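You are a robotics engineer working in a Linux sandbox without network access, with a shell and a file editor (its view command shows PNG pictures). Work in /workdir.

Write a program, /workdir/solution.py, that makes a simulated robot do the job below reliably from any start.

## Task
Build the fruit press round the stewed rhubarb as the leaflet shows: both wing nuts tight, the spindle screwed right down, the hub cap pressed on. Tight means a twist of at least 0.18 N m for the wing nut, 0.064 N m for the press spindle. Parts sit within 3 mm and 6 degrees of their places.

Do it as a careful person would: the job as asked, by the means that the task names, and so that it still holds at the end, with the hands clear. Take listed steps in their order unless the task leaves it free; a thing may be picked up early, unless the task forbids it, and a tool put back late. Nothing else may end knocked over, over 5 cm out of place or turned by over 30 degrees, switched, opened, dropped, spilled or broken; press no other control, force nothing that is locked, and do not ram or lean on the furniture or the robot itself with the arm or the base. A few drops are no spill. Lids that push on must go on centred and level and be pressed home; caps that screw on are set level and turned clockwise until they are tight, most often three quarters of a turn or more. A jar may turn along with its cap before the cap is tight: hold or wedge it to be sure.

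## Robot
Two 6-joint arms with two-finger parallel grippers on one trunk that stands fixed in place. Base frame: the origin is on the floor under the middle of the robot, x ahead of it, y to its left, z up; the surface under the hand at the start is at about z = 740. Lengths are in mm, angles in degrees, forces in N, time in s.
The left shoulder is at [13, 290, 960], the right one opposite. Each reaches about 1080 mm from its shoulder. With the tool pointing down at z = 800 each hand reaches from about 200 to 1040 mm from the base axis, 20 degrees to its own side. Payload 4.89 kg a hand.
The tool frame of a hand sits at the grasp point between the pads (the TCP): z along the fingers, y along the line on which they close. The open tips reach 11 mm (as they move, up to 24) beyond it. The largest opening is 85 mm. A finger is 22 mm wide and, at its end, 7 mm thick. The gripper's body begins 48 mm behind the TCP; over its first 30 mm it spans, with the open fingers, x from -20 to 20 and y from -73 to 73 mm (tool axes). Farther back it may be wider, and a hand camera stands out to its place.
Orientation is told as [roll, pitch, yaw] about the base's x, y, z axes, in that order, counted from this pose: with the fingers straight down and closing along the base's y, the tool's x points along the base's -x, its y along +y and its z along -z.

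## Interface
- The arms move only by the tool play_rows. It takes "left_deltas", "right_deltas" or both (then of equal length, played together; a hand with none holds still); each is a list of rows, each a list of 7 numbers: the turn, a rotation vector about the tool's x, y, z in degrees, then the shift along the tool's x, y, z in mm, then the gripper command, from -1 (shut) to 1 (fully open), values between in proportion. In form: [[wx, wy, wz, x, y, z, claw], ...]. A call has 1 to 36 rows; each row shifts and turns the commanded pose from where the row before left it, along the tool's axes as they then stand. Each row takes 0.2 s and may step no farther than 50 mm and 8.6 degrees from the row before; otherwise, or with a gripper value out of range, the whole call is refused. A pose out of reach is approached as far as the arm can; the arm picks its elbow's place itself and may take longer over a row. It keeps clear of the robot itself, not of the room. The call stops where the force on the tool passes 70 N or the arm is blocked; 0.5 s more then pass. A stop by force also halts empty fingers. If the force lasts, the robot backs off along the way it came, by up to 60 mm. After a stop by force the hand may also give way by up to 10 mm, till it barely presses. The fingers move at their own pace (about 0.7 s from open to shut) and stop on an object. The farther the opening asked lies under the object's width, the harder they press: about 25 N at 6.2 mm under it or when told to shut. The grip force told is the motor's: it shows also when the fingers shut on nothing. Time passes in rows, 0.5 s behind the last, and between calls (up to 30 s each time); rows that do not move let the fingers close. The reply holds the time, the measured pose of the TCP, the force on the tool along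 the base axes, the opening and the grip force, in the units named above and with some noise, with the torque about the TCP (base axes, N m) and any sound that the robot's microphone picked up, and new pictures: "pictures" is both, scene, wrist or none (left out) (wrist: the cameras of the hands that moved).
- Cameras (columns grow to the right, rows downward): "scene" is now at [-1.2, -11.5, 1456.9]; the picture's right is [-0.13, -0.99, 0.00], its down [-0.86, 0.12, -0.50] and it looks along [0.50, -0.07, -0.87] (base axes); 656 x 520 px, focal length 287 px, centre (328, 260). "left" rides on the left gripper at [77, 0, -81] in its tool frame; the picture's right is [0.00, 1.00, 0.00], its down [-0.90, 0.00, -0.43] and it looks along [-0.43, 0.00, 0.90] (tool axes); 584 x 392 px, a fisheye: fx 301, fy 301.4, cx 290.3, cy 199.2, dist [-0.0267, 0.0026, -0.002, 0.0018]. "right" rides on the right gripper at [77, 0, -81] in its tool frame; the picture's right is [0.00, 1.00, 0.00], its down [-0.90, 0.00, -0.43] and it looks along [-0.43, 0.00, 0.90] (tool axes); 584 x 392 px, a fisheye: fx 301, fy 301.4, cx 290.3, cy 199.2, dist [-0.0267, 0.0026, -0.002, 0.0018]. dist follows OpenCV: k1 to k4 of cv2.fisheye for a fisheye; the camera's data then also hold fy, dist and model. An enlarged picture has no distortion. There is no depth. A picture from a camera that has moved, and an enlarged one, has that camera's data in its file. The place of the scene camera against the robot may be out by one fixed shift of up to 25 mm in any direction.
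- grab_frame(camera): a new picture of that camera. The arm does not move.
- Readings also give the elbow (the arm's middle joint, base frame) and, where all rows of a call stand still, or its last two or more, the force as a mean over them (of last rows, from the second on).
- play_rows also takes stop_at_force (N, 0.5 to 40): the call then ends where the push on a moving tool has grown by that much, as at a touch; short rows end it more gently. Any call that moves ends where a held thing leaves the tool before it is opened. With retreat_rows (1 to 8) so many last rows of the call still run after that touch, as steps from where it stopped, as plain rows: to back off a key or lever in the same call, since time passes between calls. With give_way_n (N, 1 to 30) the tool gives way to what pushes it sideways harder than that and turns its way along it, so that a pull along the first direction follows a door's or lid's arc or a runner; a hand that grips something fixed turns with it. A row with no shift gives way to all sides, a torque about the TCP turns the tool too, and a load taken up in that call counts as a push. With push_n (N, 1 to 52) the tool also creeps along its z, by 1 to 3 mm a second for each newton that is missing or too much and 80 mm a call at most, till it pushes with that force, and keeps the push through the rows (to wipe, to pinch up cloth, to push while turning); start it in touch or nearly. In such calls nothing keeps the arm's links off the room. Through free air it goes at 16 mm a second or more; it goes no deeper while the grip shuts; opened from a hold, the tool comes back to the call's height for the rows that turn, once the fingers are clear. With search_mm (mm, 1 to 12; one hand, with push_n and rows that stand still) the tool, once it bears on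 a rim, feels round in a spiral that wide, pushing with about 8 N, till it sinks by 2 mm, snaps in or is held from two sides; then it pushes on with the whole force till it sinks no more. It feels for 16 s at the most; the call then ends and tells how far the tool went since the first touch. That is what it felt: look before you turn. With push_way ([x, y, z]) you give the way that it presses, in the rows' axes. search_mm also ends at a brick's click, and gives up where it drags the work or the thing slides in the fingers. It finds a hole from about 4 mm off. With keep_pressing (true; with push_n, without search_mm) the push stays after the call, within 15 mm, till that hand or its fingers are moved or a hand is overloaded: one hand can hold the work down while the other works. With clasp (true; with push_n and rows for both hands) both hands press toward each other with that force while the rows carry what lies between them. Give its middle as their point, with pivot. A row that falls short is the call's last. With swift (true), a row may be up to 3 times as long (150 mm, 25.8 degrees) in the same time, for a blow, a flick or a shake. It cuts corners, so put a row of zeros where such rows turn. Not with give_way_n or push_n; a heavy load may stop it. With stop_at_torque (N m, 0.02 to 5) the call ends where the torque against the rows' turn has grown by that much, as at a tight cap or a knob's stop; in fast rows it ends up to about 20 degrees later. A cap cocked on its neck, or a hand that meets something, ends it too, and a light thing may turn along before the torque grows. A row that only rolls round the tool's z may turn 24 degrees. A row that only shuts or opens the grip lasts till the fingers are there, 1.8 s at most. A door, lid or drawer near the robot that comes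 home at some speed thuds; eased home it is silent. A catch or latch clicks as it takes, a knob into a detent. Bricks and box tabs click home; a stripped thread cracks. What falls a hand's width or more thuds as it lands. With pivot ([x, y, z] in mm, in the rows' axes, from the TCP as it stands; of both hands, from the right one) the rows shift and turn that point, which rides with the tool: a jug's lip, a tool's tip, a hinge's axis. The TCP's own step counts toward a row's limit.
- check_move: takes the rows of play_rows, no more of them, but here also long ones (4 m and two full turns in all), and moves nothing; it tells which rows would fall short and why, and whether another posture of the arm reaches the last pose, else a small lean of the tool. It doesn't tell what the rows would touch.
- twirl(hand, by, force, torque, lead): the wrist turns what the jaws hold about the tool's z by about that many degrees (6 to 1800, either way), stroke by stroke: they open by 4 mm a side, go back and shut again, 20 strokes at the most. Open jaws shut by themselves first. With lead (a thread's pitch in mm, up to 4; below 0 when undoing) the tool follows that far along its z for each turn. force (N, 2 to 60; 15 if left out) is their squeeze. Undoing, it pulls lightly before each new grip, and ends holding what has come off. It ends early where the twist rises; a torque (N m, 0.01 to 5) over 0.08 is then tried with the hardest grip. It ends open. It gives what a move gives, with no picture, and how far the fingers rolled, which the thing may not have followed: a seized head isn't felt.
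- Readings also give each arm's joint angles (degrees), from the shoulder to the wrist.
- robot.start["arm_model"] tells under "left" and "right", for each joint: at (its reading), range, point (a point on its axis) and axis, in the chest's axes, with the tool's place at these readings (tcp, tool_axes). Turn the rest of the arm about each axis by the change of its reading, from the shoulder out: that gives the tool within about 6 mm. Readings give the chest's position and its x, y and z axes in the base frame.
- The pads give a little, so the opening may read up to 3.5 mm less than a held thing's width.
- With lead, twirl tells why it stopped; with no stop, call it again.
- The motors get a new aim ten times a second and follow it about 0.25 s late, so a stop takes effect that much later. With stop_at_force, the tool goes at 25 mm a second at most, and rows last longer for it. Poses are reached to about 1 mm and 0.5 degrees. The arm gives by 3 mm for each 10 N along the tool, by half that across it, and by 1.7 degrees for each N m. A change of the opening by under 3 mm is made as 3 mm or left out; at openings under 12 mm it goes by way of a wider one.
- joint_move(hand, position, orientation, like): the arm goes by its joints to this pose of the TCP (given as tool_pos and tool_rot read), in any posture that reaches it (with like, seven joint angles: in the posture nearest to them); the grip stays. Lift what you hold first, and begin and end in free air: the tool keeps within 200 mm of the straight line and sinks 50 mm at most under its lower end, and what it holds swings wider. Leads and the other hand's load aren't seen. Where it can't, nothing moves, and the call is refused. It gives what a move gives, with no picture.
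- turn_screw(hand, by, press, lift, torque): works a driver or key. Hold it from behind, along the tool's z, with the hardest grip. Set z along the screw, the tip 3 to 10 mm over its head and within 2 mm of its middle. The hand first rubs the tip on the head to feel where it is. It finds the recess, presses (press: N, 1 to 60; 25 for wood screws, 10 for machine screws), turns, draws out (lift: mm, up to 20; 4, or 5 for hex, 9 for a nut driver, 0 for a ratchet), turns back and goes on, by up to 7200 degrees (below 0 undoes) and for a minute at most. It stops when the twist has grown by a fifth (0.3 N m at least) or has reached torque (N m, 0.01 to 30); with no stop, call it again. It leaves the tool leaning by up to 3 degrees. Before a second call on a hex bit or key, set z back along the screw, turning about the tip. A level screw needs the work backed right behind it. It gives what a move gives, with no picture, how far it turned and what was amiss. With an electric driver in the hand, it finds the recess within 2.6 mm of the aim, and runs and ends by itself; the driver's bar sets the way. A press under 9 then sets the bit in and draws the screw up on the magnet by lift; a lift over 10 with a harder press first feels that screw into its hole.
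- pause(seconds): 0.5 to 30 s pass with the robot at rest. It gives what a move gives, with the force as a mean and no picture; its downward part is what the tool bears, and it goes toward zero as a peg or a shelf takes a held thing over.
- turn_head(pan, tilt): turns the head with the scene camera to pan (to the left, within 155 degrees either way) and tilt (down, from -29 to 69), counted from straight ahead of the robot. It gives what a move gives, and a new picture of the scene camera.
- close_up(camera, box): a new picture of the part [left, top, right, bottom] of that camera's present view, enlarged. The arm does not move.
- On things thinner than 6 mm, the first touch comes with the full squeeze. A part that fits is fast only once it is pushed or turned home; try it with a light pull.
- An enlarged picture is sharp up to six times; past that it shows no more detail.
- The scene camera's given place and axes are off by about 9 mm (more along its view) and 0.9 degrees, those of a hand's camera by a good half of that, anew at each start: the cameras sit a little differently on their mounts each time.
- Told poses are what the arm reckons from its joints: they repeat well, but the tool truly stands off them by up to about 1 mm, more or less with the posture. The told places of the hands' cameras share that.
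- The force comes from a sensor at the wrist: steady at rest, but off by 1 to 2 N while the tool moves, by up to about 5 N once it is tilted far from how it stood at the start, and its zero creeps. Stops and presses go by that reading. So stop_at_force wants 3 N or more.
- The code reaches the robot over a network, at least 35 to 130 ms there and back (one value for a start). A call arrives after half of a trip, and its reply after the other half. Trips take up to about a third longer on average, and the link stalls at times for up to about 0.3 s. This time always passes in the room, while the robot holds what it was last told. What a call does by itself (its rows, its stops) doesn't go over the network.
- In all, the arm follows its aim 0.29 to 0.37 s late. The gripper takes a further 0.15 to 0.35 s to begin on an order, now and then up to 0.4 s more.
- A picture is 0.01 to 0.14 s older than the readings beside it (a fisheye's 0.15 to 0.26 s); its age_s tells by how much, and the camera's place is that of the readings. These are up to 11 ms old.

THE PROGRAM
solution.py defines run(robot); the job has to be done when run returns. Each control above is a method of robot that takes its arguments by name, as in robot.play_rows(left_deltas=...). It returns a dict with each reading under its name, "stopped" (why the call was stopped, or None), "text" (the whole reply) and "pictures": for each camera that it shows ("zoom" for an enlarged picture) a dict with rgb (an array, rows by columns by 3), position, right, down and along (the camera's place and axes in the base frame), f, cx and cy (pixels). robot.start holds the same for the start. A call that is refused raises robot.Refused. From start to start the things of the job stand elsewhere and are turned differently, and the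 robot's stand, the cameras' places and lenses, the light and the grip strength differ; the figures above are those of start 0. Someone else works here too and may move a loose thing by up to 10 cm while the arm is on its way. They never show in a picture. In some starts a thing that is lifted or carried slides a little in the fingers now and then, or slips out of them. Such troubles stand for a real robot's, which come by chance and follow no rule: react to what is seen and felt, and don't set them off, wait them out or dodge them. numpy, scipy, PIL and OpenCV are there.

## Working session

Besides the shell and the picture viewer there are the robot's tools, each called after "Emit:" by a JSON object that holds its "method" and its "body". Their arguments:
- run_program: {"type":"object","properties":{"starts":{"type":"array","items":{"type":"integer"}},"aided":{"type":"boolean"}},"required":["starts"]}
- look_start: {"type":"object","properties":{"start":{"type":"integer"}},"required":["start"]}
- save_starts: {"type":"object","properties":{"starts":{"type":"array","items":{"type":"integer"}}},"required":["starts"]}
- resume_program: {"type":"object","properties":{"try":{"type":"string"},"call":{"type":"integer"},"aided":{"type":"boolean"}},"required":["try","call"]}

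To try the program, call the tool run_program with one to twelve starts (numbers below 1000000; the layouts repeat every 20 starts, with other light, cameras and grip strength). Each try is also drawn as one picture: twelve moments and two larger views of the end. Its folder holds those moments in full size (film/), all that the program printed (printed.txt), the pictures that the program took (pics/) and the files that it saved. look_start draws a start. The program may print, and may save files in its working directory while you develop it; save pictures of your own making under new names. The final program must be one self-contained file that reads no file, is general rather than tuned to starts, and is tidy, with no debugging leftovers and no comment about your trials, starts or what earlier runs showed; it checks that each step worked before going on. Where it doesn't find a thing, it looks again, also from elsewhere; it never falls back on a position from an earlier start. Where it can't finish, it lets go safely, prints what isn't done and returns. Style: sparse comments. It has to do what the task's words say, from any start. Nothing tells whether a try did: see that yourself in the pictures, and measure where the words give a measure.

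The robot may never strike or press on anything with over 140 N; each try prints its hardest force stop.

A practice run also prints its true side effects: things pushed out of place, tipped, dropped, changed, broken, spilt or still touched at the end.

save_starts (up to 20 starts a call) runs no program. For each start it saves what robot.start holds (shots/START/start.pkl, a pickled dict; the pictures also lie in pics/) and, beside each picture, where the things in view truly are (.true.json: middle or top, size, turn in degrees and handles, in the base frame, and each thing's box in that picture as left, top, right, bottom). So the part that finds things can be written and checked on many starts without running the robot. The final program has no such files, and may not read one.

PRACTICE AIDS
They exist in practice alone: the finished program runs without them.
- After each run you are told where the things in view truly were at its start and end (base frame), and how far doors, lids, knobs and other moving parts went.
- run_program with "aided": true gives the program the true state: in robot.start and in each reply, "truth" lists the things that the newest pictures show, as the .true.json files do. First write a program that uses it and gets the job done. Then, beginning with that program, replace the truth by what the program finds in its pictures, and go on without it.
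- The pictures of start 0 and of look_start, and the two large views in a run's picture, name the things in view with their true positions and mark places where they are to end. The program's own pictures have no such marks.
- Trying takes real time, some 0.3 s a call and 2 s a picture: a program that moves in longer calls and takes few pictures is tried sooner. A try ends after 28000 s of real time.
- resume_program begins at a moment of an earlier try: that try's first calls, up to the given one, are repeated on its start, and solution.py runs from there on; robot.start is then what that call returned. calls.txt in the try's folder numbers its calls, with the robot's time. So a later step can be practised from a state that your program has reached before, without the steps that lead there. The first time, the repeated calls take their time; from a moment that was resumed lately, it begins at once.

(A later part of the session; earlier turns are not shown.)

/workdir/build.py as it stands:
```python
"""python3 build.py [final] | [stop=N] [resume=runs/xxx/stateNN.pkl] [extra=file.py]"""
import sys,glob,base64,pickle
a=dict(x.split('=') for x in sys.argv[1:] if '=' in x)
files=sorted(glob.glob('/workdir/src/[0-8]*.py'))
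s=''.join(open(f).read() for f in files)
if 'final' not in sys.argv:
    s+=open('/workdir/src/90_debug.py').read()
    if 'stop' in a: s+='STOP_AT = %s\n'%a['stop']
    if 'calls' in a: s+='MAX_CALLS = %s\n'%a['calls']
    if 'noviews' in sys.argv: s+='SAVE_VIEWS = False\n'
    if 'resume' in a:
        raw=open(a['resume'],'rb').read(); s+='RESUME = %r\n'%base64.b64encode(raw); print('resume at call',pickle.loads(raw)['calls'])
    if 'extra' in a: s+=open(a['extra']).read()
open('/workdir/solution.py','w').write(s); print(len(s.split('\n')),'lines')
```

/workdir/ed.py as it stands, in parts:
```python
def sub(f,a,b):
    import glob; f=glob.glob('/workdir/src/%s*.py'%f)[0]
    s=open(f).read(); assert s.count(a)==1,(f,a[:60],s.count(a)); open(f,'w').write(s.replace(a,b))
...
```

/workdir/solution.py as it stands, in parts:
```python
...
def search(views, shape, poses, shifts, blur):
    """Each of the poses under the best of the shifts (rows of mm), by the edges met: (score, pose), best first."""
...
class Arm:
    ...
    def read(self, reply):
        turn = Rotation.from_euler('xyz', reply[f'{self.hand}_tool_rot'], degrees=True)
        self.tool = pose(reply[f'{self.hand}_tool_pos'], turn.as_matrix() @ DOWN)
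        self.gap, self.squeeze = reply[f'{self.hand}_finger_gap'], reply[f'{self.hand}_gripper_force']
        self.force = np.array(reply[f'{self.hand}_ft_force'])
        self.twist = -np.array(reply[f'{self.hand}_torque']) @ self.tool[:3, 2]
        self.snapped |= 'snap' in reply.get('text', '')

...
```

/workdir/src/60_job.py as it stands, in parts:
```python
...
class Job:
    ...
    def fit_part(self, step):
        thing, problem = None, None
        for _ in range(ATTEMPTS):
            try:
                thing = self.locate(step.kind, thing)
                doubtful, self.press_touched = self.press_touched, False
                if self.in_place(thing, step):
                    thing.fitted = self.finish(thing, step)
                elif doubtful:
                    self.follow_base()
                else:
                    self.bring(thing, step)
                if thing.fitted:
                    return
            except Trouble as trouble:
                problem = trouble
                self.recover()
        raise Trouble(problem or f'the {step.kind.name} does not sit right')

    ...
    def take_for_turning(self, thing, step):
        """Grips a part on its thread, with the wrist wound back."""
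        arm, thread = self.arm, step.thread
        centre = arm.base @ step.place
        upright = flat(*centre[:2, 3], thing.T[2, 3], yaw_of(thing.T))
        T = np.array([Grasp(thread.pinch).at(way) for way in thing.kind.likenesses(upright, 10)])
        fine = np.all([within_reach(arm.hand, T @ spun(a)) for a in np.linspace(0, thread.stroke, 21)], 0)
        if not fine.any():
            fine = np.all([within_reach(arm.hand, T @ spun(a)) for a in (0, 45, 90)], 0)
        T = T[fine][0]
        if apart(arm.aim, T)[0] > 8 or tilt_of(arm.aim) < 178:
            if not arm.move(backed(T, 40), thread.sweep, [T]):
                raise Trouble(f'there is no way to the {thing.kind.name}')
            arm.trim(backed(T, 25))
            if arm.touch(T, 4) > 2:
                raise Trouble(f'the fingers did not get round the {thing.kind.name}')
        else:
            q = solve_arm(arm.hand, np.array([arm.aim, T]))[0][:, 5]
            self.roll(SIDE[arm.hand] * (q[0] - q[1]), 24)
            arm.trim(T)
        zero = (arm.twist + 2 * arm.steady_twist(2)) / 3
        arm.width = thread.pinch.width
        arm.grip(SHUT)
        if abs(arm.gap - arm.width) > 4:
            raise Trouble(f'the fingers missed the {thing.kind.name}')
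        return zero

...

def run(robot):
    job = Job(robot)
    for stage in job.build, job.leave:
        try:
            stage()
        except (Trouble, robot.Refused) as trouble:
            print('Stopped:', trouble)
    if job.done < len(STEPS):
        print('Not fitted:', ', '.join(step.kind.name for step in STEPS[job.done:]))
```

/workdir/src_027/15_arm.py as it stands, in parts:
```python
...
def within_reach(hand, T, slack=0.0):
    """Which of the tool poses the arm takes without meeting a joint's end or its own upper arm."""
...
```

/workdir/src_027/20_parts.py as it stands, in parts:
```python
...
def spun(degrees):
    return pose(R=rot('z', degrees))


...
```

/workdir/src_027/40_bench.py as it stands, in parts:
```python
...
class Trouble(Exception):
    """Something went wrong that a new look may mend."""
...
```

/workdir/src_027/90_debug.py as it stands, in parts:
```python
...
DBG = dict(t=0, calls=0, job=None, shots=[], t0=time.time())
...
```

View /workdir/runs/027_start219/film.png

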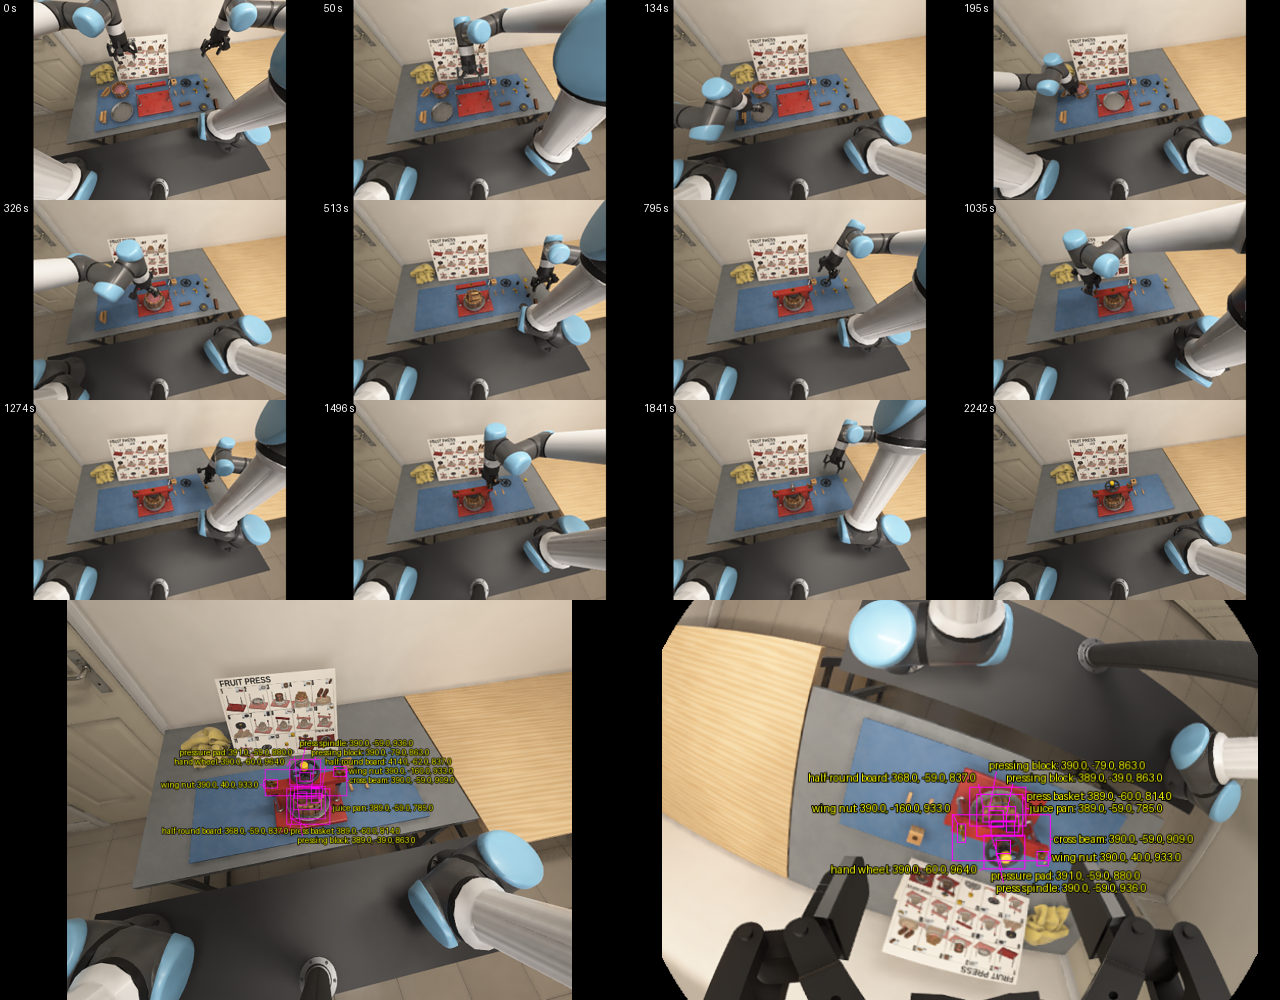

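```bash
cd /workdir && python3 build.py final && cat src/10_geometry.py src/15_arm.py
```

```text
2108 lines
"""Builds the fruit press of the leaflet with two arms and their hand cameras."""
import collections
import functools
import itertools

import cv2
import numpy as np
from scipy.spatial.transform import Rotation

X, Y, UP = np.eye(3)
DOWN = np.diag([-1.0, 1.0, -1.0])


# ---------------------------------------------------------------- geometry

def rot(axis, degrees):
    axis = np.eye(3)['xyz'.index(axis)] if isinstance(axis, str) else unit(axis)
    x, y, z = axis
    k = np.array([[0, -z, y], [z, 0, -x], [-y, x, 0]])
    a = np.radians(degrees)
    return np.eye(3) + np.sin(a) * k + (1 - np.cos(a)) * k @ k


def unit(v):
    v = np.asarray(v, float)
    return v / np.maximum(np.linalg.norm(v, axis=-1, keepdims=True), 1e-12)


def pose(p=(0, 0, 0), R=None):
    T = np.eye(4)
    T[:3, 3] = p
    if R is not None:
        T[:3, :3] = R
    return T


def flat(x, y, z, yaw=0.0):
    return pose((x, y, z), rot('z', yaw))


def inv(T):
    return pose(-T[:3, :3].T @ T[:3, 3], T[:3, :3].T)


def apply(T, P):
    return np.asarray(P, float) @ T[:3, :3].T + T[:3, 3]


def spread(T, P):
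    """The points as each of the poses (n, 4, 4) carries them."""
    return P @ T[:, :3, :3].transpose(0, 2, 1) + T[:, None, :3, 3]


def shifted(T, d):
    T = np.array(T, float)
    T[..., :3, 3] += d
    return T


def backed(T, distance):
    return T @ pose((0, 0, -distance))


def apart(A, B):
    """The distance and the angle between two poses."""
    cosine = (np.trace(A[:3, :3].T @ B[:3, :3]) - 1) / 2
    return np.linalg.norm(A[:3, 3] - B[:3, 3]), np.degrees(np.arccos(np.clip(cosine, -1, 1)))


def turned(T, degrees, centre, axis='z'):
    R = rot(axis, degrees)
    return pose(centre + R @ (T[:3, 3] - centre), R @ T[:3, :3])


def rotvec(R):
    return Rotation.from_matrix(R).as_rotvec(degrees=True)


def from_rotvec(v):
    return rot(v, np.linalg.norm(v)) if np.any(v) else np.eye(3)


def angle_between(a, b):
    return np.degrees(np.arccos(np.clip(unit(a) @ unit(b), -1, 1)))


def wrap(a, period=360.0):
    return (a + period / 2) % period - period / 2


def heading(v):
    return np.degrees(np.arctan2(v[1], v[0]))


def yaw_of(T):
    return heading(T[:3, 0])


def tilt_of(T):
    return angle_between(T[:3, 2], UP)


def lies(T):
    return T[2, 2] < 0.9


def line_samples(a, b, spacing):
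    length = np.linalg.norm(b - a)
    n = max(1, int(round(length / spacing)))
    inset = min(0.3, 1.0 / length)
    s = inset + (1 - 2 * inset) * (np.arange(n) + 0.5) / n
    return a + s[:, None] * (b - a), np.tile((b - a) / length, (n, 1))


class Prism:
    """A convex polygon (anticlockwise, in x and y) drawn out from z0 to z1."""

    def __init__(self, polygon, z0, z1, at=None, drawn=True):
        at = np.eye(4) if at is None else at
        polygon = np.asarray(polygon, float)
        n = len(polygon)
        self.corners = apply(at, np.vstack([np.c_[polygon, np.full(n, z)] for z in (z0, z1)]))
        side = np.roll(polygon, -1, 0) - polygon
        normals = np.vstack([unit(np.c_[side[:, 1], -side[:, 0], np.zeros(n)]), -UP, UP])
        self.normals = normals @ at[:3, :3].T
        self.offsets = np.sum(self.normals * self.corners[list(range(n)) + [0, n]], 1)
        self.lines = [line for i in range(n) for line in (
            (i, (i + 1) % n, i, n), (n + i, n + (i + 1) % n, i, n + 1), (i, n + i, i, (i - 1) % n))]
        self.drawn = drawn

    def distance(self, P):
        return (P @ self.normals.T - self.offsets).max(-1)

    def crossed(self, P, eye):
        height = P @ self.normals.T - self.offsets + 0.2
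        rate = (eye - P) @ self.normals.T
        t = -height / np.where(np.abs(rate) < 1e-9, 1e-9, rate)
        return np.where(rate < 0, t, 0).max(1).clip(0) < np.where(rate >= 0, t, 1).min(1).clip(None, 1)

    def edges(self, eye, spacing):
        facing = self.normals @ eye > self.offsets
        for a, b, f, g in self.lines:
            sharp = self.normals[f] @ self.normals[g] < 0.5
            if facing[f] != facing[g] or (facing[f] and sharp):
                yield line_samples(self.corners[a], self.corners[b], spacing)


def box(x, y, z0, z1, at=None, drawn=True):
    return Prism([(x[0], y[0]), (x[1], y[0]), (x[1], y[1]), (x[0], y[1])], z0, z1, at, drawn)


class Tube:
    """A cylinder along z, with or without a bore; marks are further (radius, z) circles on it."""

    def __init__(self, radius, z0, z1, bore=0.0, xy=(0, 0), marks=(), drawn=True):
        self.radius, self.bore, self.z0, self.z1 = radius, bore, z0, z1
        self.origin = np.array([*xy, 0.0])
        self.circles = [(r, z) for r in (radius, bore) if r for z in (z0, z1)] + list(marks)
        a = np.arange(16) * np.pi / 8
        ring = radius * np.c_[np.cos(a), np.sin(a)]
        self.corners = np.vstack([np.c_[ring, np.full(16, z)] for z in (z0, z1)]) + self.origin
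        self.drawn = drawn

    def distance(self, P):
        r = np.linalg.norm((P - self.origin)[..., :2], axis=-1)
        across = np.maximum(r - self.radius, self.bore - r if self.bore else -np.inf)
        along = np.maximum(self.z0 - P[..., 2], P[..., 2] - self.z1)
        return np.hypot(across.clip(0), along.clip(0)) + np.maximum(across, along).clip(None, 0)

    def crossed(self, P, eye):
        ray, P = eye - P, P - self.origin
        a = np.sum(ray[:, :2] ** 2, 1) + 1e-9
        b = np.sum(ray[:, :2] * P[:, :2], 1) / a

        def within(radius):
            half = np.sqrt((b * b - (np.sum(P[:, :2] ** 2, 1) - radius ** 2) / a).clip(0))
            return -b - half, -b + half

        rise = np.where(np.abs(ray[:, 2]) < 1e-9, 1e-9, ray[:, 2])
        ends = np.sort([(self.z0 + 0.2 - P[:, 2]) / rise, (self.z1 - 0.2 - P[:, 2]) / rise], 0)
        enter, leave = within(self.radius - 0.2)
        enter, leave = np.maximum(enter, ends[0]).clip(0), np.minimum(leave, ends[1]).clip(None, 1)
        if not self.bore:
            return enter < leave
        hollow = within(self.bore + 0.2)
        return (enter < leave) & ((enter < hollow[0]) | (leave > hollow[1]))

    def edges(self, eye, spacing):
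        for radius, z in self.circles:
            yield circle_samples(self.origin + z * UP, radius, spacing)
        eye = eye - self.origin
        reach = np.hypot(eye[0], eye[1])
        if reach > self.radius + 1 and self.z1 - self.z0 > 3:
            for sign in (-1, 1):
                a = np.arctan2(eye[1], eye[0]) + sign * np.arccos(self.radius / reach)
                foot = self.origin + self.radius * np.array([np.cos(a), np.sin(a), 0])
                yield line_samples(foot + self.z0 * UP, foot + self.z1 * UP, spacing)


class Ring(Tube):
    """A torus round z."""

    def __init__(self, radius, z, girth):
        super().__init__(radius + 0.7 * girth, z - 0.7 * girth, z + 0.7 * girth, radius - 0.7 * girth)
        self.core, self.girth = (z * UP, radius), girth
        self.corners = Tube(radius + girth, max(0, z - girth), z + girth).corners

    def edges(self, eye, spacing):
        P, tangent = circle_samples(*self.core, spacing)
        aside = self.girth * unit(np.cross(tangent, eye - P))
        return [(P + aside, tangent), (P - aside, tangent)]


def circle_samples(centre, radius, spacing):
    n = max(16, int(2 * np.pi * radius / spacing))
    a = 2 * np.pi * np.arange(n) / n
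    c, s, o = np.cos(a), np.sin(a), np.zeros(n)
    return centre + radius * np.c_[c, s, o], np.c_[-s, c, o]


class Shape:
    """Solids, and circles (x, y, z, radius) that show on them."""

    def __init__(self, solids, circles=(), spacing=1.5):
        self.solids, self.circles, self.spacing = solids, circles, spacing
        self.corners = np.vstack([s.corners for s in solids])
        self.middle = (self.corners.min(0) + self.corners.max(0)) / 2
        self.reach = np.linalg.norm(self.corners - self.middle, axis=1).max()

    def filling(self, step):
        spans = [np.arange(a + step / 2, b, step) for a, b in zip(self.corners.min(0), self.corners.max(0))]
        P = np.stack(np.meshgrid(*spans), -1).reshape(-1, 3)
        return P[self.distance(P) < 0] if len(P) else P

    def cloud(self):
        return np.vstack([self.corners, self.filling(max(4.0, self.reach / 10))])

    def inside(self):
        return self.filling(max(1.5, self.reach / 25))

    def distance(self, P):
        return np.min([s.distance(P) for s in self.solids], 0)

    def hides(self, P, eye):
        ray = unit(eye - P)
        near = np.linalg.norm(np.cross(self.middle - P, ray), axis=1) < self.reach
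        hidden = np.zeros(len(P), bool)
        if near.any():
            hidden[near] = np.any([s.crossed(P[near], eye) for s in self.solids], 0)
        return hidden

    def edges(self, eye):
        """Points and tangents of the edges that an eye sees."""
        found = [e for s in self.solids if s.drawn for e in s.edges(eye, self.spacing)]
        found += [circle_samples(np.array(c[:3], float), c[3], self.spacing) for c in self.circles]
        P, tangent = np.vstack([e[0] for e in found]), np.vstack([e[1] for e in found])
        seen = ~self.hides(P, eye)
        return P[seen], tangent[seen]


# ---------------------------------------------------------------- the arms' build

SIDE = {'left': 1, 'right': -1}
LENS = np.array([77.0, 0.0, -81.0])
GAZE = np.array([-0.4307, 0.0, 0.9024])
UPPER_ARM, FOREARM, WRIST_OFFSET, WRIST_LINK, TOOL_LENGTH = 425.0, 392.0, 134.0, 100.0, 242.0
JOINT_RANGE = np.array([[-170, 170], [-95, 112], [15, 156], [-66, 273], [30, 150], [-170, 170]])


def arm_base(hand):
    return np.array([60.0, 420.0 * SIDE[hand], 960.0])


def elbow_room(P):
    """How far points lie from the nearer of the arms' upright axes."""
    return np.min([np.linalg.norm((P - arm_base(hand))[..., :2], axis=-1) for hand in SIDE], 0)


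def solve_arm(hand, T):
    """Joint angles and link points for tool poses (n, 4, 4); nan where they are out of reach."""
    s, base = SIDE[hand], arm_base(hand)
    x, z = T[:, :3, 0], T[:, :3, 2]
    wrist = T[:, :3, 3] - TOOL_LENGTH * z
    d = wrist - base
    with np.errstate(invalid='ignore'):
        pan = np.arctan2(d[:, 1], d[:, 0]) + s * np.arcsin(WRIST_OFFSET / np.hypot(d[:, 0], d[:, 1]))
        ahead = np.c_[np.cos(pan), np.sin(pan), 0 * pan]
        across = np.c_[-np.sin(pan), np.cos(pan), 0 * pan]
        link = unit(np.cross(z, across))
        knuckle = wrist - WRIST_LINK * link
        out, up = np.sum((knuckle - base) * ahead, 1), knuckle[:, 2] - base[2]
        bend = np.arccos((out ** 2 + up ** 2 - UPPER_ARM ** 2 - FOREARM ** 2) / (2 * UPPER_ARM * FOREARM))
    lift = np.arctan2(out, up) - np.arctan2(FOREARM * np.sin(bend), UPPER_ARM + FOREARM * np.cos(bend))
    droop = np.arctan2(-link[:, 2], np.sum(link * ahead, 1))
    sway = np.pi / 2 + s * np.arcsin(np.sum(z * across, 1).clip(-1, 1))
    roll = -s * np.arctan2(np.sum(np.cross(-link, x) * z, 1), -np.sum(link * x, 1))
    q = np.degrees(np.c_[-s * pan, lift, bend, lift + bend - droop, sway, roll])
    elbow = base + UPPER_ARM * (np.sin(lift)[:, None] * ahead + np.cos(lift)[:, None] * UP)
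    inward = -s * WRIST_OFFSET * across
    points = dict(shoulder=base + inward, upper_elbow=elbow + inward, elbow=elbow,
                  forearm_end=knuckle - inward, knuckle=knuckle, wrist=wrist)
    return q, points


def tool_pose(hand, q):
    """The tool's pose at these joint angles."""
    s = SIDE[hand]
    droop, pan = q[1] + q[2] - q[3], rot('z', -s * q[0])
    wrist = (UPPER_ARM * rot('y', q[1])[:, 2] + FOREARM * rot('y', q[1] + q[2])[:, 2]
             + WRIST_LINK * rot('y', droop)[:, 0] - (0, s * WRIST_OFFSET, 0))
    R = pan @ rot('y', droop) @ rot('x', s * (q[4] - 90)) @ rot('z', s * q[5]) @ DOWN
    return pose(arm_base(hand) + pan @ wrist + TOOL_LENGTH * R[:, 2], R)


def segment_distance(P, a, b):
    ab = b - a
    t = (np.sum((P - a) * ab, -1) / np.sum(ab * ab, -1)).clip(0, 1)
    return np.linalg.norm(P - a - t[..., None] * ab, axis=-1)


def within_reach(hand, T, slack=0.0):
    """Which of the tool poses the arm takes without meeting a joint's end or its own upper arm."""
    q, points = solve_arm(hand, T)
    fine = np.all((q >= JOINT_RANGE[:, 0] - slack) & (q <= JOINT_RANGE[:, 1] + slack), 1)
    for P, room in ((points['wrist'], 235), (T[:, :3, 3], 170), (T[:, :3, 3] + T[:, :3, :3] @ LENS, 125)):
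        fine &= segment_distance(P, points['shoulder'], points['upper_elbow']) > room - 3 * slack
    return fine


@functools.lru_cache(None)
def hand_spheres(opening):
    """The gripper and its camera as spheres (x, y, z, radius) in the tool's frame."""
    y, z = opening / 2, reach_of_tips(opening)
    knuckle = np.array([52 + opening / 12, -65 - opening / 3.5])
    finger = [(x, y + 3.5, z - back, 3.5) for x in (-7.5, 0, 7.5) for back in (3.5, 9, 15, 22, 30)]
    finger += [(x, y + out, z - 0.5, 0.5) for x in (-10.5, 10.5) for out in (0.5, 6.5)]
    finger += [(x, y + out, z - back, 4.5) for x in (-3, 3) for out, back in ((8, 17), (10.5, 22), (11.5, 28))]
    finger += [(x, y + out, z - back, 8) for x in (-6, 6) for out, back in ((7, 33), (15, 43), (24, 52))]
    finger += [(x, *point, 14) for x in (-8, 8) for point in (knuckle, (knuckle + (y + 20, z - 56)) / 2)]
    body = [(0, side, -67, 21) for side in (-20, 0, 20)] + [(0, 0, -back, 43) for back in (100, 130, 160)]
    body += [(-45, side, -back, 24) for side in (-15, 15) for back in (95, 120)]
    body += [(55, 0, -100, 22), (84, -10, -88, 22), (84, 10, -88, 22)]
    return np.array(finger + [(x, -y, z, r) for x, y, z, r in finger] + body)


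def arm_spheres(hand, T, opening):
    """Middles (n, m, 3) and radii of spheres that cover the hand, the wrist and the forearm."""
    local, p = hand_spheres(round(opening)), solve_arm(hand, T)[1]
    links = [(p['wrist'] + 45 * T[:, :3, 2], 48), (p['wrist'], 62), ((p['wrist'] + p['knuckle']) / 2, 50),
             (p['knuckle'], 62), ((p['knuckle'] + p['forearm_end']) / 2, 50), (p['forearm_end'], 62)]
    links += [(p['forearm_end'] + share * (p['elbow'] - p['forearm_end']), 55) for share in (0.2, 0.4, 0.6)]
    middles = np.concatenate([spread(T, local[:, :3]), np.stack([P for P, _ in links], 1)], 1)
    return middles, np.r_[local[:, 3], [radius for _, radius in links]]
```

```bash
cd /workdir && cat src/30_vision.py src/35_detect.py src/36_scene.py; python3 -m pyflakes solution.py 2>&1 | head
```

```text
# ---------------------------------------------------------------- seeing

class View:
    """A picture, with the (shape, pose) pairs that may hide things in it. The mount applies on every use."""

    def __init__(self, picture, tool, mount, gripper=()):
        self.rgb = picture['rgb']
        self.image = cv2.GaussianBlur(self.rgb.astype(np.float32), (0, 0), 0.9)
        self.tool, self.mount, self.gripper, self.blockers = tool, mount, list(gripper), []
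        u, _, vt = np.linalg.svd(np.c_[picture['right'], picture['down'], picture['along']])
        self.in_tool = inv(tool) @ pose(picture['position'], u @ vt)
        self.f = np.array([picture['f'], picture.get('fy', picture['f'])])
        self.centre = np.array([picture['cx'], picture['cy']]) - 0.5
        self.dist = picture['dist'] if picture.get('model') == 'fisheye' else None
        self.size = np.array(self.rgb.shape[1::-1])
        self.charts = {}

    @property
    def frame(self):
        return self.tool @ self.mount @ self.in_tool

    @property
    def eye(self):
        return self.frame[:3, 3]

    def project(self, P):
        c = apply(inv(self.frame), P)
        if self.dist is None:
            return self.centre + self.f * c[..., :2] / c[..., 2:].clip(1e-3)
        r = np.linalg.norm(c[..., :2], axis=-1, keepdims=True).clip(1e-9)
        theta = np.arctan2(r, c[..., 2:])
        bent = theta * (1 + sum(k * theta ** (2 * i + 2) for i, k in enumerate(self.dist)))
        return self.centre + self.f * c[..., :2] / r * bent

    def scale(self, p):
        """Pixels to a millimetre at the point p."""
        return self.f[0] / np.linalg.norm(p - self.eye)

    def shows(self, P, margin=3):
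        uv = self.project(P)
        seen = np.all((uv > margin) & (uv < self.size - 1 - margin), 1)
        for shape, T in self.gripper + self.blockers:
            back = inv(T)
            seen[seen] = ~shape.hides(apply(back, P[seen]), apply(back, self.eye))
        return seen

    def sample(self, uv, image=None):
        uv = np.asarray(uv, np.float32)
        grid = uv if uv.ndim == 3 else uv[None]
        image = self.image if image is None else image
        out = cv2.remap(image, grid[..., 0], grid[..., 1], cv2.INTER_LINEAR, borderMode=cv2.BORDER_REPLICATE)
        return out if uv.ndim == 3 else out[0]

    def outline(self, shape, T):
        """Visible edge points, their pixels, normals, and the pixels moved along these for each mm."""
        P, tangent = shape.edges(apply(inv(T), self.eye))
        P, tangent = apply(T, P), tangent @ T[:3, :3].T
        uv = self.project(P)
        slope = np.stack([self.project(P + 0.1 * e) - uv for e in np.eye(3)], -1) / 0.1
        along = np.einsum('nij,nj->ni', slope, tangent)
        keep = self.shows(P) & (np.linalg.norm(along, axis=1) > 0.25 * self.scale(T[:3, 3]))
        normal = unit(along[keep][:, ::-1] * [1, -1])
        return P[keep], uv[keep], normal, slope[keep]

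    def edge_offsets(self, uv, normal, reach):
        """How far along each normal the likeliest edge lies, and how clear it is (0 to 1)."""
        step = max(1.0, reach / 10)
        n = int(np.ceil(reach / step)) + 2
        s = np.arange(-n, n + 1) * step
        along = normal[:, ::-1] * [1, -1]
        line = uv[:, None] + s[None, :, None] * normal[:, None]
        profile = np.mean([self.sample(line + k * along[:, None]) for k in (-3, -1.5, 0, 1.5, 3)], 0)
        level = profile.mean(2)
        rise = np.linalg.norm(profile[:, 2:] - profile[:, :-2], axis=2) / (level[:, 1:-1] + 40)
        left, mid, right = rise[:, :-2], rise[:, 1:-1], rise[:, 2:]
        clear = ((mid - 0.025) / (mid + 0.06)).clip(0) * (mid >= left) * (mid > right)
        best = np.argmax(clear * np.exp(-0.5 * (s[2:-2] / (0.7 * reach)) ** 2), 1)
        i = np.arange(len(uv))
        a, b, c = left[i, best], mid[i, best], right[i, best]
        between = (0.5 * (a - c) / np.minimum(a - 2 * b + c, -1e-9)).clip(-0.5, 0.5)
        return s[2:-2][best] + step * between, clear[i, best]

    def edges_met(self, shape, T, shifts, blur):
        """For each shift and outline point, how strong an edge runs there (0 to 1); blur in mm."""
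        sigma = max(1.0, round(2 * blur * self.scale(T[:3, 3])) / 2)
        if sigma not in self.charts:
            image = cv2.GaussianBlur(self.image, (0, 0), sigma)
            gain = sigma / (image.mean(2, keepdims=True) + 40) / 8
            gx, gy = cv2.Sobel(image, -1, 1, 0) * gain, cv2.Sobel(image, -1, 0, 1) * gain
            self.charts[sigma] = np.dstack([(gx * gx).sum(2), 2 * (gx * gy).sum(2), (gy * gy).sum(2)])
        _, uv, normal, slope = (a[::len(a) // 200 + 1] for a in self.outline(shape, T))
        if len(uv) == 0:
            return np.zeros((len(shifts), 0))
        t = self.sample(uv + (slope @ shifts.T).transpose(2, 0, 1), self.charts[sigma])
        nx, ny = normal.T.astype(np.float32)
        across = t[..., 0] * nx * nx + t[..., 1] * nx * ny + t[..., 2] * ny * ny
        strength = np.sqrt((2.5 * across - 1.5 * (t[..., 0] + t[..., 2])).clip(0))
        return strength / (strength + 0.04)


def among(views, things):
    for view in views:
        view.blockers = [(thing.shape, thing.T) for thing in things]
    return views


def nudged(T, d, centre):
    """T shifted by d[:3] and turned by d[3:] (radians) about a centre."""
    R = from_rotvec(np.degrees(d[3:]))
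    return pose(centre + d[:3] + R @ (T[:3, 3] - centre), R @ T[:3, :3])


def edge_terms(view, shape, T, reach):
    """Edge points, mm of edge shift for each mm of their motion, the shifts seen, and weights."""
    P, uv, normal, slope = view.outline(shape, T)
    if len(P) == 0:
        return np.zeros((0, 3)), np.zeros((0, 3)), np.zeros(0), np.zeros(0)
    scale = view.scale(apply(T, shape.middle))
    offset, clear = view.edge_offsets(uv, normal, max(2.0, reach * scale))
    return P, np.einsum('ni,nij->nj', normal, slope) / scale, offset / scale, clear


def robust_step(J, miss, weight, stiffness, strain, reach):
    """Least squares with Cauchy weights, under springs that are already strained."""
    d = np.zeros(J.shape[1])
    for k in range(5):
        width = reach * (0.6, 0.4, 0.3, 0.25, 0.25)[k]
        w = weight / (1 + ((miss - J @ d) / width) ** 2)
        d = np.linalg.solve(J.T @ (J * w[:, None]) + stiffness, J.T @ (w * miss) - stiffness @ strain)
    return d


def fit(views, shape, T, slack, reaches=(2.5, 1.6, 1.0, 0.7), axes=np.eye(3), anchor=None):
    """Refines a pose on the edges: (support, pose). slack: the shifts (mm) and turns it may take on the axes."""
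    anchor = T if anchor is None else anchor
    frame = np.kron(np.eye(2), axes)
    stiffness = frame @ np.diag(np.r_[slack[:3], np.radians(slack[3:])] ** -2.0) @ frame.T
    for reach in reaches:
        centre = apply(T, shape.middle)
        P, pull, miss, weight = map(np.concatenate, zip(*[edge_terms(v, shape, T, reach) for v in views]))
        strain = np.r_[centre - apply(anchor, shape.middle), np.radians(rotvec(T[:3, :3] @ anchor[:3, :3].T))]
        J = np.c_[pull, np.cross(P - centre, pull)]
        T = nudged(T, robust_step(J, miss, weight, stiffness, strain, reach), centre)
    return support(views, shape, T), T


def best_of(scored):
    return max(scored, key=lambda pair: pair[0])


def borne_out(views, shape, T):
    """For each visible edge point, how well the pictures bear it out (0 to 1)."""
    hits = []
    for view in views:
        near = max(0.5, 1.0 / view.scale(T[:3, 3]))
        _, _, miss, clear = edge_terms(view, shape, T, near * 1.3)
        hits.append((np.abs(miss) < near) * (clear * 3).clip(0, 1))
    return np.concatenate(hits)


def support(views, shape, T):
    hits = borne_out(views, shape, T)
    return hits.sum() / max(len(hits), 25)


def exposure(views, shape, T):
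    """The share of the shape that nothing else hides."""
    return np.mean([view.shows(apply(T, shape.cloud)) for view in views])


def search(views, shape, poses, shifts, blur):
    """Each of the poses under the best of the shifts (rows of mm), by the edges met: (score, pose), best first."""
    found = []
    for T in poses:
        met = np.hstack([view.edges_met(shape, T, shifts, blur) for view in views])
        if met.shape[1] >= 10:
            score = met.mean(1)
            found.append((score.max(), shifted(T, shifts[score.argmax()])))
    return sorted(found, key=lambda f: -f[0])


def grid(reach, step, heights=(0,)):
    s = np.arange(-reach, reach + 1e-6, step)
    return np.array([(x, y, z) for z in heights for x in s for y in s])


def calibrate(mount, views, shape, T, reaches, height_slack):
    """Fits a camera's mount, in place, together with the pose of a level thing that it saw; returns that pose."""
    slack = np.r_[50, 50, height_slack, 0.002, 0.002, 1, [6] * 3, [0.012] * 3]
    for reach in reaches:
        rows = []
        for view in views:
            P, pull, miss, weight = edge_terms(view, shape, T, reach)
            local, lever = pull @ view.tool[:3, :3], apply(inv(view.tool), P) - LENS
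            rows.append((np.c_[pull, np.cross(P - T[:3, 3], pull), -local, -np.cross(lever, local)], miss, weight))
        lean, shift, turn = np.cross(UP, T[:3, 2]), apply(mount, LENS) - LENS, np.radians(rotvec(mount[:3, :3]))
        strain = np.r_[0, 0, 0, lean, shift, turn]
        d = robust_step(*map(np.concatenate, zip(*rows)), np.diag(slack ** -2.0), strain, reach)
        mount[:] = nudged(mount, d[6:], LENS)
        T = nudged(T, d[:6], T[:3, 3])
    return T


MAT_COLOUR = np.array([83.0, 98.0, 120.0])
OPEN = (-999, 999)
COLOURS = {
    'red': ((-20, 11), (0.45, 2), (30, 999)), 'brown': ((5, 27), (0.22, 0.7), (30, 150)),
    'wood': ((21, 39), (0.35, 2), (70, 999)), 'warm': ((-25, 39), (0.25, 2), (30, 999)),
    'gold': ((37, 80), (0.2, 2), (30, 999)), 'blue': ((-170, -120), (0.18, 2), (30, 999)),
    'black': (OPEN, (-1, 0.27), (-99, 120)), 'grey': (OPEN, (-1, 0.19), (55, 999)),
    'mirror': (OPEN, (-1, 0.3), (45, 999))}


def band(x, low, high, soft):
    return (np.minimum(x - low, high - x) / soft + 0.5).clip(0, 1)


def colour_map(view, colour):
    """How well each pixel has that colour, with the blue mat as the white balance."""
    image = view.image
    blue = image[(image[..., 2] > 1.2 * image[..., 0]) & (image[..., 2] > 35)]
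    reference = np.median(blue, 0) if len(blue) > 0.03 * image[..., 0].size else MAT_COLOUR
    h, s, v = cv2.split(cv2.cvtColor((image * MAT_COLOUR / reference).astype(np.float32), cv2.COLOR_RGB2HSV))
    hue, saturation, value = COLOURS[colour]
    match = band(wrap(h), *hue, 6) * band(s, *saturation, 0.1) * band(v, *value, 24)
    if colour == 'gold':
        match = np.maximum(match, band(image[..., 1], 232, 999, 20))
    if colour in ('mirror', 'black'):
        width = int((40 if colour == 'mirror' else 60) * view.scale(view.eye * [1, 1, 0] + TABLE_HEIGHT * UP)) * 2 + 1
        surround = cv2.medianBlur(view.rgb, min(width, 255)).astype(np.float32)
        change = np.log((image + 10) / (surround + 10))
        if colour == 'mirror':
            match *= (5 * np.ptp(change, axis=2) + 2 * np.abs(change.mean(2)) - 0.3).clip(0, 1)
        else:
            match *= (-4 * change[..., 2] - 0.3).clip(0, 1)
    return match.astype(np.float32)


def template(kind, R, cell):
    """A kernel that weighs the part's outline from above against a strip round it."""
    n = int(kind.shape.reach / cell) + 5
    x, y = np.mgrid[-n:n + 1, -n:n + 1] * cell
    P = np.c_[x.ravel(), y.ravel(), np.full(x.size, -kind.shape.reach)] @ R + kind.shape.middle
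    inside = kind.shape.hides(P, kind.shape.middle + 1e4 * R[2]).reshape(x.shape).astype(np.uint8)
    strip = cv2.dilate(inside, np.ones((9, 9))) - cv2.dilate(inside, np.ones((3, 3)))
    return (inside / inside.sum() - strip / strip.sum()).astype(np.float32)


def blobs(views, kind, rest, low, high, z, prior=lambda P: 1):
    """Places between low and high where the colour has the part's outline, best first: (score, orientation, xy)."""
    cell = max(2.0, kind.shape.reach / 35)
    x, y = np.mgrid[low[0]:high[0]:cell, low[1]:high[1]:cell]
    P = np.c_[x.ravel(), y.ravel(), np.full(x.size, z)]
    total, weight = np.zeros(len(P)), np.full(len(P), 1e-6)
    for view in views:
        seen = cv2.erode(view.shows(P).reshape(x.shape).astype(np.uint8), np.ones((3, 3))).ravel() > 0
        if seen.any():
            steep = unit(view.eye - P[seen])[:, 2] ** 6
            uv = view.project(P).reshape(*x.shape, 2)
            if kind.colour not in view.charts:
                view.charts[kind.colour] = colour_map(view, kind.colour)
            total[seen] += steep * view.sample(uv, view.charts[kind.colour]).ravel()[seen]
            weight[seen] += steep
    chart = (prior(P) * total / weight).reshape(x.shape).astype(np.float32)
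    turns = kind.turns(rest, min(20, 600 / kind.shape.reach))
    scores = np.array([cv2.filter2D(chart, -1, template(kind, R, cell)) for R in turns])
    best = scores.max(0)
    while best.max() > 0.12:
        i = np.unravel_index(best.argmax(), best.shape)
        yield best[i], turns[scores[:, i[0], i[1]].argmax()], np.array([x[i], y[i]])
        best[np.hypot(x - x[i], y - y[i]) < max(12, 0.5 * kind.shape.reach)] = 0


def sharpest(views, p):
    """The views that show the point, the steepest and nearest first."""
    return sorted((v for v in views if v.shows(p[None], 10)[0]),
                  key=lambda v: -v.scale(p) * unit(v.eye - p)[2] ** 2)


def settle(views, kind, T, reach, turn):
    """Searches round a rough pose on the edges, then fits it: pairs (support, pose)."""
    shape, middle = kind.shape, apply(T, kind.shape.middle)
    views = (sharpest(views, middle) or views)[:3]
    if tilt_of(T) < 20 and (kind.period <= 60 or kind is NUT):
        turn = kind.period / 2
    yaws = np.arange(-turn, turn + 1, min(4.0, 150 / shape.reach))
    poses = [turned(T, a, middle) for a in yaws]
    starts = search(views, shape, poses, grid(reach, reach / 8), reach / 12)[:1]
    if starts and len(views) > 1:
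        starts += search(views, shape, [starts[0][1]], grid(reach, reach / 8, (-9, -4.5, 4.5, 9)), reach / 12)
    return [fit(views, shape, T, np.array([3, 3, 3, 3, 3, 4.0]), (3, 2, 1.5, 1))
            for score, T in starts if score > 0.9 * starts[0][0]]


def find_base(view):
    """The base in a picture of the scene camera, whose height is known only roughly: (support, pose)."""
    level = TABLE_HEIGHT + MAT_THICKNESS
    fits = [(0.0, None)]
    for _, R, xy in itertools.islice(blobs([view], BASE, UPRIGHT, (180, -600), (1100, 600), level + PLATE_TOP), 2):
        T = BASE.resting(R if R[0, 1] > 0 else rot('z', 180) @ R, xy, level)
        ray = unit(view.eye - T[:3, 3])
        poses = [shifted(T @ spun(a), d * ray) for a in range(-6, 7, 2) for d in range(-45, 46, 15)]
        fits += [fit([view], BASE.shape, T, np.array([20, 20, 20, 0.1, 0.1, 5]), (8, 6, 4, 3))
                 for _, T in search([view], BASE.shape, poses, grid(24, 2), 2)[:3]]
    return best_of(fits)


def find_mat(view, base):
    middle = base[:2, 3]
    _, R, xy = next(blobs([view], MAT, UPRIGHT, middle - 600, middle + 600, base[2, 3]), (0, UPRIGHT, middle))
    T = pose((*xy, base[2, 3]), R if R[0, 1] > 0 else rot('z', 180) @ R)
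    T = search([view], MAT.shape, [T @ spun(a) for a in (-1, 0, 1)], grid(15, 3), 3)[0][1]
    return fit([view], MAT.shape, T, np.array([10, 10, 2, 0.3, 0.3, 3]), (8, 6, 4))


def find_leaflet(view, mat):
    poses = [mat @ flat(x, y, -MAT_THICKNESS, a)
             for x in range(-250, 251, 50) for y in (200, 250, 300) for a in range(-30, 31, 3)]
    return best_of([fit([view], LEAFLET.shape, T, np.array([20, 20, 1, 0.3, 0.3, 5]), (10, 8, 6, 4))
                    for _, T in search([view], LEAFLET.shape, poses, grid(24, 3), 3)[:5]])
python3.13: No module named pyflakes
```

```bash
cd /workdir && python3 - <<'E'
from ed import *
sub('60','''        fine = np.all([within_reach(arm.hand, T @ spun(a)) for a in np.linspace(0, thread.stroke, 21)], 0)
        if not fine.any():
            fine = np.all([within_reach(arm.hand, T @ spun(a)) for a in (0, 45, 90)], 0)
        T = T[fine][0]
''','''        for stroke in thread.stroke, 90:
            fine = np.all([within_reach(arm.hand, T @ spun(a)) for a in np.linspace(0, stroke, 21)], 0)
            if fine.any():
                break
        else:
            raise Trouble(f'the wrist has no room to turn the {thing.kind.name}')
        T = T[fine][0]
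''')
sub('60','''            except Trouble as trouble:
                problem = trouble''','''            except (Trouble, self.robot.Refused) as trouble:
                problem = trouble''')
sub('60','''def run(robot):
    job = Job(robot)''','''def run(robot):
    """Whatever ends the job, the hands let go and draw back."""
    job = Job(robot)''')
sub('60','''        except (Trouble, robot.Refused) as trouble:
            print(''','''        except Exception as trouble:
            print(''')
E
tail -22 src/60_job.py; cat src/90_debug.py | tail -50; python3 build.py && timeout 500 ./mockall.sh 0 7
```

```text
        arm.aim = arm.tool
        arm.glide(backed(arm.aim, 50))
        return self.inspect(cap) and step.miss(cap.T, arm.base)[1] < (2.5 if arm.snapped else 1)

    def leave(self):
        """Lets go of what is held, as gently as may be, and clears the hands."""
        arm = self.arm
        if arm.held:
            self.set_down()
        arm.park()


def run(robot):
    """Whatever ends the job, the hands let go and draw back."""
    job = Job(robot)
    for stage in job.build, job.leave:
        try:
            stage()
        except Exception as trouble:
            print('Stopped:', trouble)
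    if job.done < len(STEPS):
        print('Not fitted:', ', '.join(step.kind.name for step in STEPS[job.done:]))
    a = self.arm; v = DBG['shots'][-1]; sh = support([v], a.held.shape, a.tool @ a.hold); m = a.held.shape.middle
    log('hold %.2f' % sh, 'shift', apply(a.hold, m) - apply(H0, m), 'turn', rotvec(a.hold[:3, :3] @ H0[:3, :3].T), 'gap', a.gap); draw(v, [(a.held.shape, a.tool @ a.hold)], 'hold %.2f' % sh)
wrap_method(Job, 'check_hold', lambda s: s.arm.hold, after_hold)
def after_survey(self, r, c):
    for t in self.bench.things:
        if not t.fitted: log('  found', t.kind.name, t.middle, 'tilt %.0f yaw %.0f' % (tilt_of(t.T), yaw_of(t.T)))
    for v in among(DBG['shots'][-6:], []): draw(v, [(t.shape, t.T) for t in self.bench.things + [self.bench.mat]], 'survey')
wrap_method(Job, 'survey', lambda s: log('SURVEY'), after_survey)
def after_cal(self, r, c, arm):
    log('calibrated', arm.hand, ps(arm.base), 'mount', apply(arm.mount, LENS) - LENS, rotvec(arm.mount[:3, :3]), ['%.2f' % support([v], BASE.shape, arm.base) for v in DBG['shots'][-5:]])
    for v in DBG['shots'][-5:]: draw(v, [(BASE.shape, arm.base)], 'cal')
wrap_method(Job, 'calibrate_camera', after=after_cal)
def state(job):
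    ts = lambda L: [(t.kind.name, t.T, t.fitted) for t in L]
    return dict(things=ts(job.bench.things), room=[t.T for t in job.bench.room], mat=job.bench.mat.T, done=job.done, hand=job.arm.hand, surveys=job.surveys,
                arms={h: (a.mount, a.base, a.aim, a.opening, a.camera.in_tool, a.camera.f, a.camera.centre, a.camera.dist) for h, a in job.arms.items()})
def before_step(self, step):
    log('=== STEP', self.done, step.kind.name, 'wall %.0f cpu %.0f' % (time.time() - DBG['t0'], time.process_time()))
    pickle.dump(dict(state(self), calls=DBG['calls']), open('state%02d.pkl' % self.done, 'wb'))
    if self.done >= STOP_AT: raise SystemExit
wrap_method(Job, 'fit_part', before_step)
wrap_method(Job, 'follow_base', lambda s: s.arm.base, lambda s, r, B: log('- follow_base', ps(s.arm.base), 'moved %.1f %.1f' % apart(B, s.arm.base)))
for n in ('nudge', 'pick', 'put', 'lower', 'start_thread', 'take_for_turning', 'screw_down', 'tighten', 'press_home', 'recover', 'set_down'):
    wrap_method(Job, n, lambda s, *a, n=n, **k: log('-', n, s.arm.hand))
_plans = plans
def plans(arms, thing, step, ranks):
    for arm, g in _plans(arms, thing, step, ranks):
        log('plan', arm.hand, 'pinch', g.pinch.middle, 'facing', g.facing, 'lean', g.lean, 'depth', g.depth, 'aside', g.aside, thing.kind.name, ps(g.at(thing.T))); yield arm, g
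STOP_AT = 99
RESUME = None
_Job_init = Job.__init__
def job_init(self, robot):
    DBG['job'] = self
    if RESUME: robot.start = dict(robot.start, pictures={h: robot.r.grab_frame(camera=h)['pictures'][h] for h in SIDE})
    _Job_init(self, robot)
    if not RESUME: return
    S = pickle.loads(base64.b64decode(RESUME)); b = self.bench; kinds = {k.name: k for k in [*KIT, BASE, REST]}; DBG['calls'] = S['calls'] + 2
    for name, T, fitted in S['things']: b.things.append(Thing(kinds[name], T)); b.things[-1].fitted = fitted
    self.furnish(b.things.pop(0).T, S['mat'], S['room'][1]); b.things.insert(0, b.things.pop()); b.unseen = []
    self.done, self.arm, self.surveys = S['done'], self.arms[S['hand']], S['surveys']
    for h, (m, base, aim, op, it, f, c, d) in S['arms'].items():
        a = self.arms[h]; a.mount[:] = m; a.base, a.aim, a.opening = base, aim, op
    self.build = self.assemble
Job.__init__ = job_init
_run = run
def run(robot):
    try: _run(Spy(robot))
    except SystemExit: pass
    except Exception: log(traceback.format_exc()); print(traceback.format_exc()[-600:])
    log('END done', DBG['job'].done, 'wall %.0f cpu %.0f' % (time.time() - DBG['t0'], time.process_time()))
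2229 lines
0 (board l l12 d7) (block l l0 d7) (pad r l-12 d3) (collar r l-12 d7) (collar r l24 d7 a4) (washer r l0 d3 a4) [nut->[ 402,-370] tilt 63] [nut->[ 421,-427] tilt 64] [spindle->[ 491,-223] tilt 82] done 17 sim 1253 calls 702 cpu 69
7 (block r l-24 d5) (pad r l-12 d1.5 a4) (collar r l12 d7 a4) [nut->[ 413,-337] tilt 64] (nut r l12 d5 a-2 rough) [nut->[ 428,-372] tilt 12] [nut->[ 419,-376] tilt 64] (spindle r l-12 d7) (spindle r l0 d6 a-4 rough) (spindle r l-12 d7 a-4) [spindle->[ 419,-352] tilt 0] (spindle r l-12 d7 a-4) [spindle->[ 489,-172] tilt 79] done 17 sim 1265 calls 733 cpu 71
```

```bash
cd /workdir && grep -n "SystemExit" src/90_debug.py | cut -c1-160; python3 build.py final && python3 - <<'E'
import ast,re,collections
s=open('solution.py').read(); t=ast.parse(s)
names=collections.Counter(re.findall(r'[A-Za-z_]\w*',s))
defs=[n.name for n in ast.walk(t) if isinstance(n,(ast.FunctionDef,ast.ClassDef))]
consts=[x.id for n in t.body if isinstance(n,ast.Assign) for tt in n.targets for x in ast.walk(tt) if isinstance(x,ast.Name)]
print('unused:',[d for d in defs+consts if names[d]<2])
print(max(map(len,s.splitlines())), [l for l in s.splitlines() if re.search(r'open\(|pickle|log\(|DBG|print\(',l)])
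E
cp solution.py final_028.py; rm -rf src_028; cp -r src src_028
```

```text
16:            if DBG['calls'] > MAX_CALLS: log('TOO MANY CALLS'); raise SystemExit
87:    if self.done >= STOP_AT: raise SystemExit
115:    except SystemExit: pass
2112 lines
unused: ['run']
120 ['        change = np.log((image + 10) / (surround + 10))', "            print('Stopped:', trouble)", "        print('Not fitted:', ', '.join(step.kind.name for step in STEPS[job.done:]))"]
```

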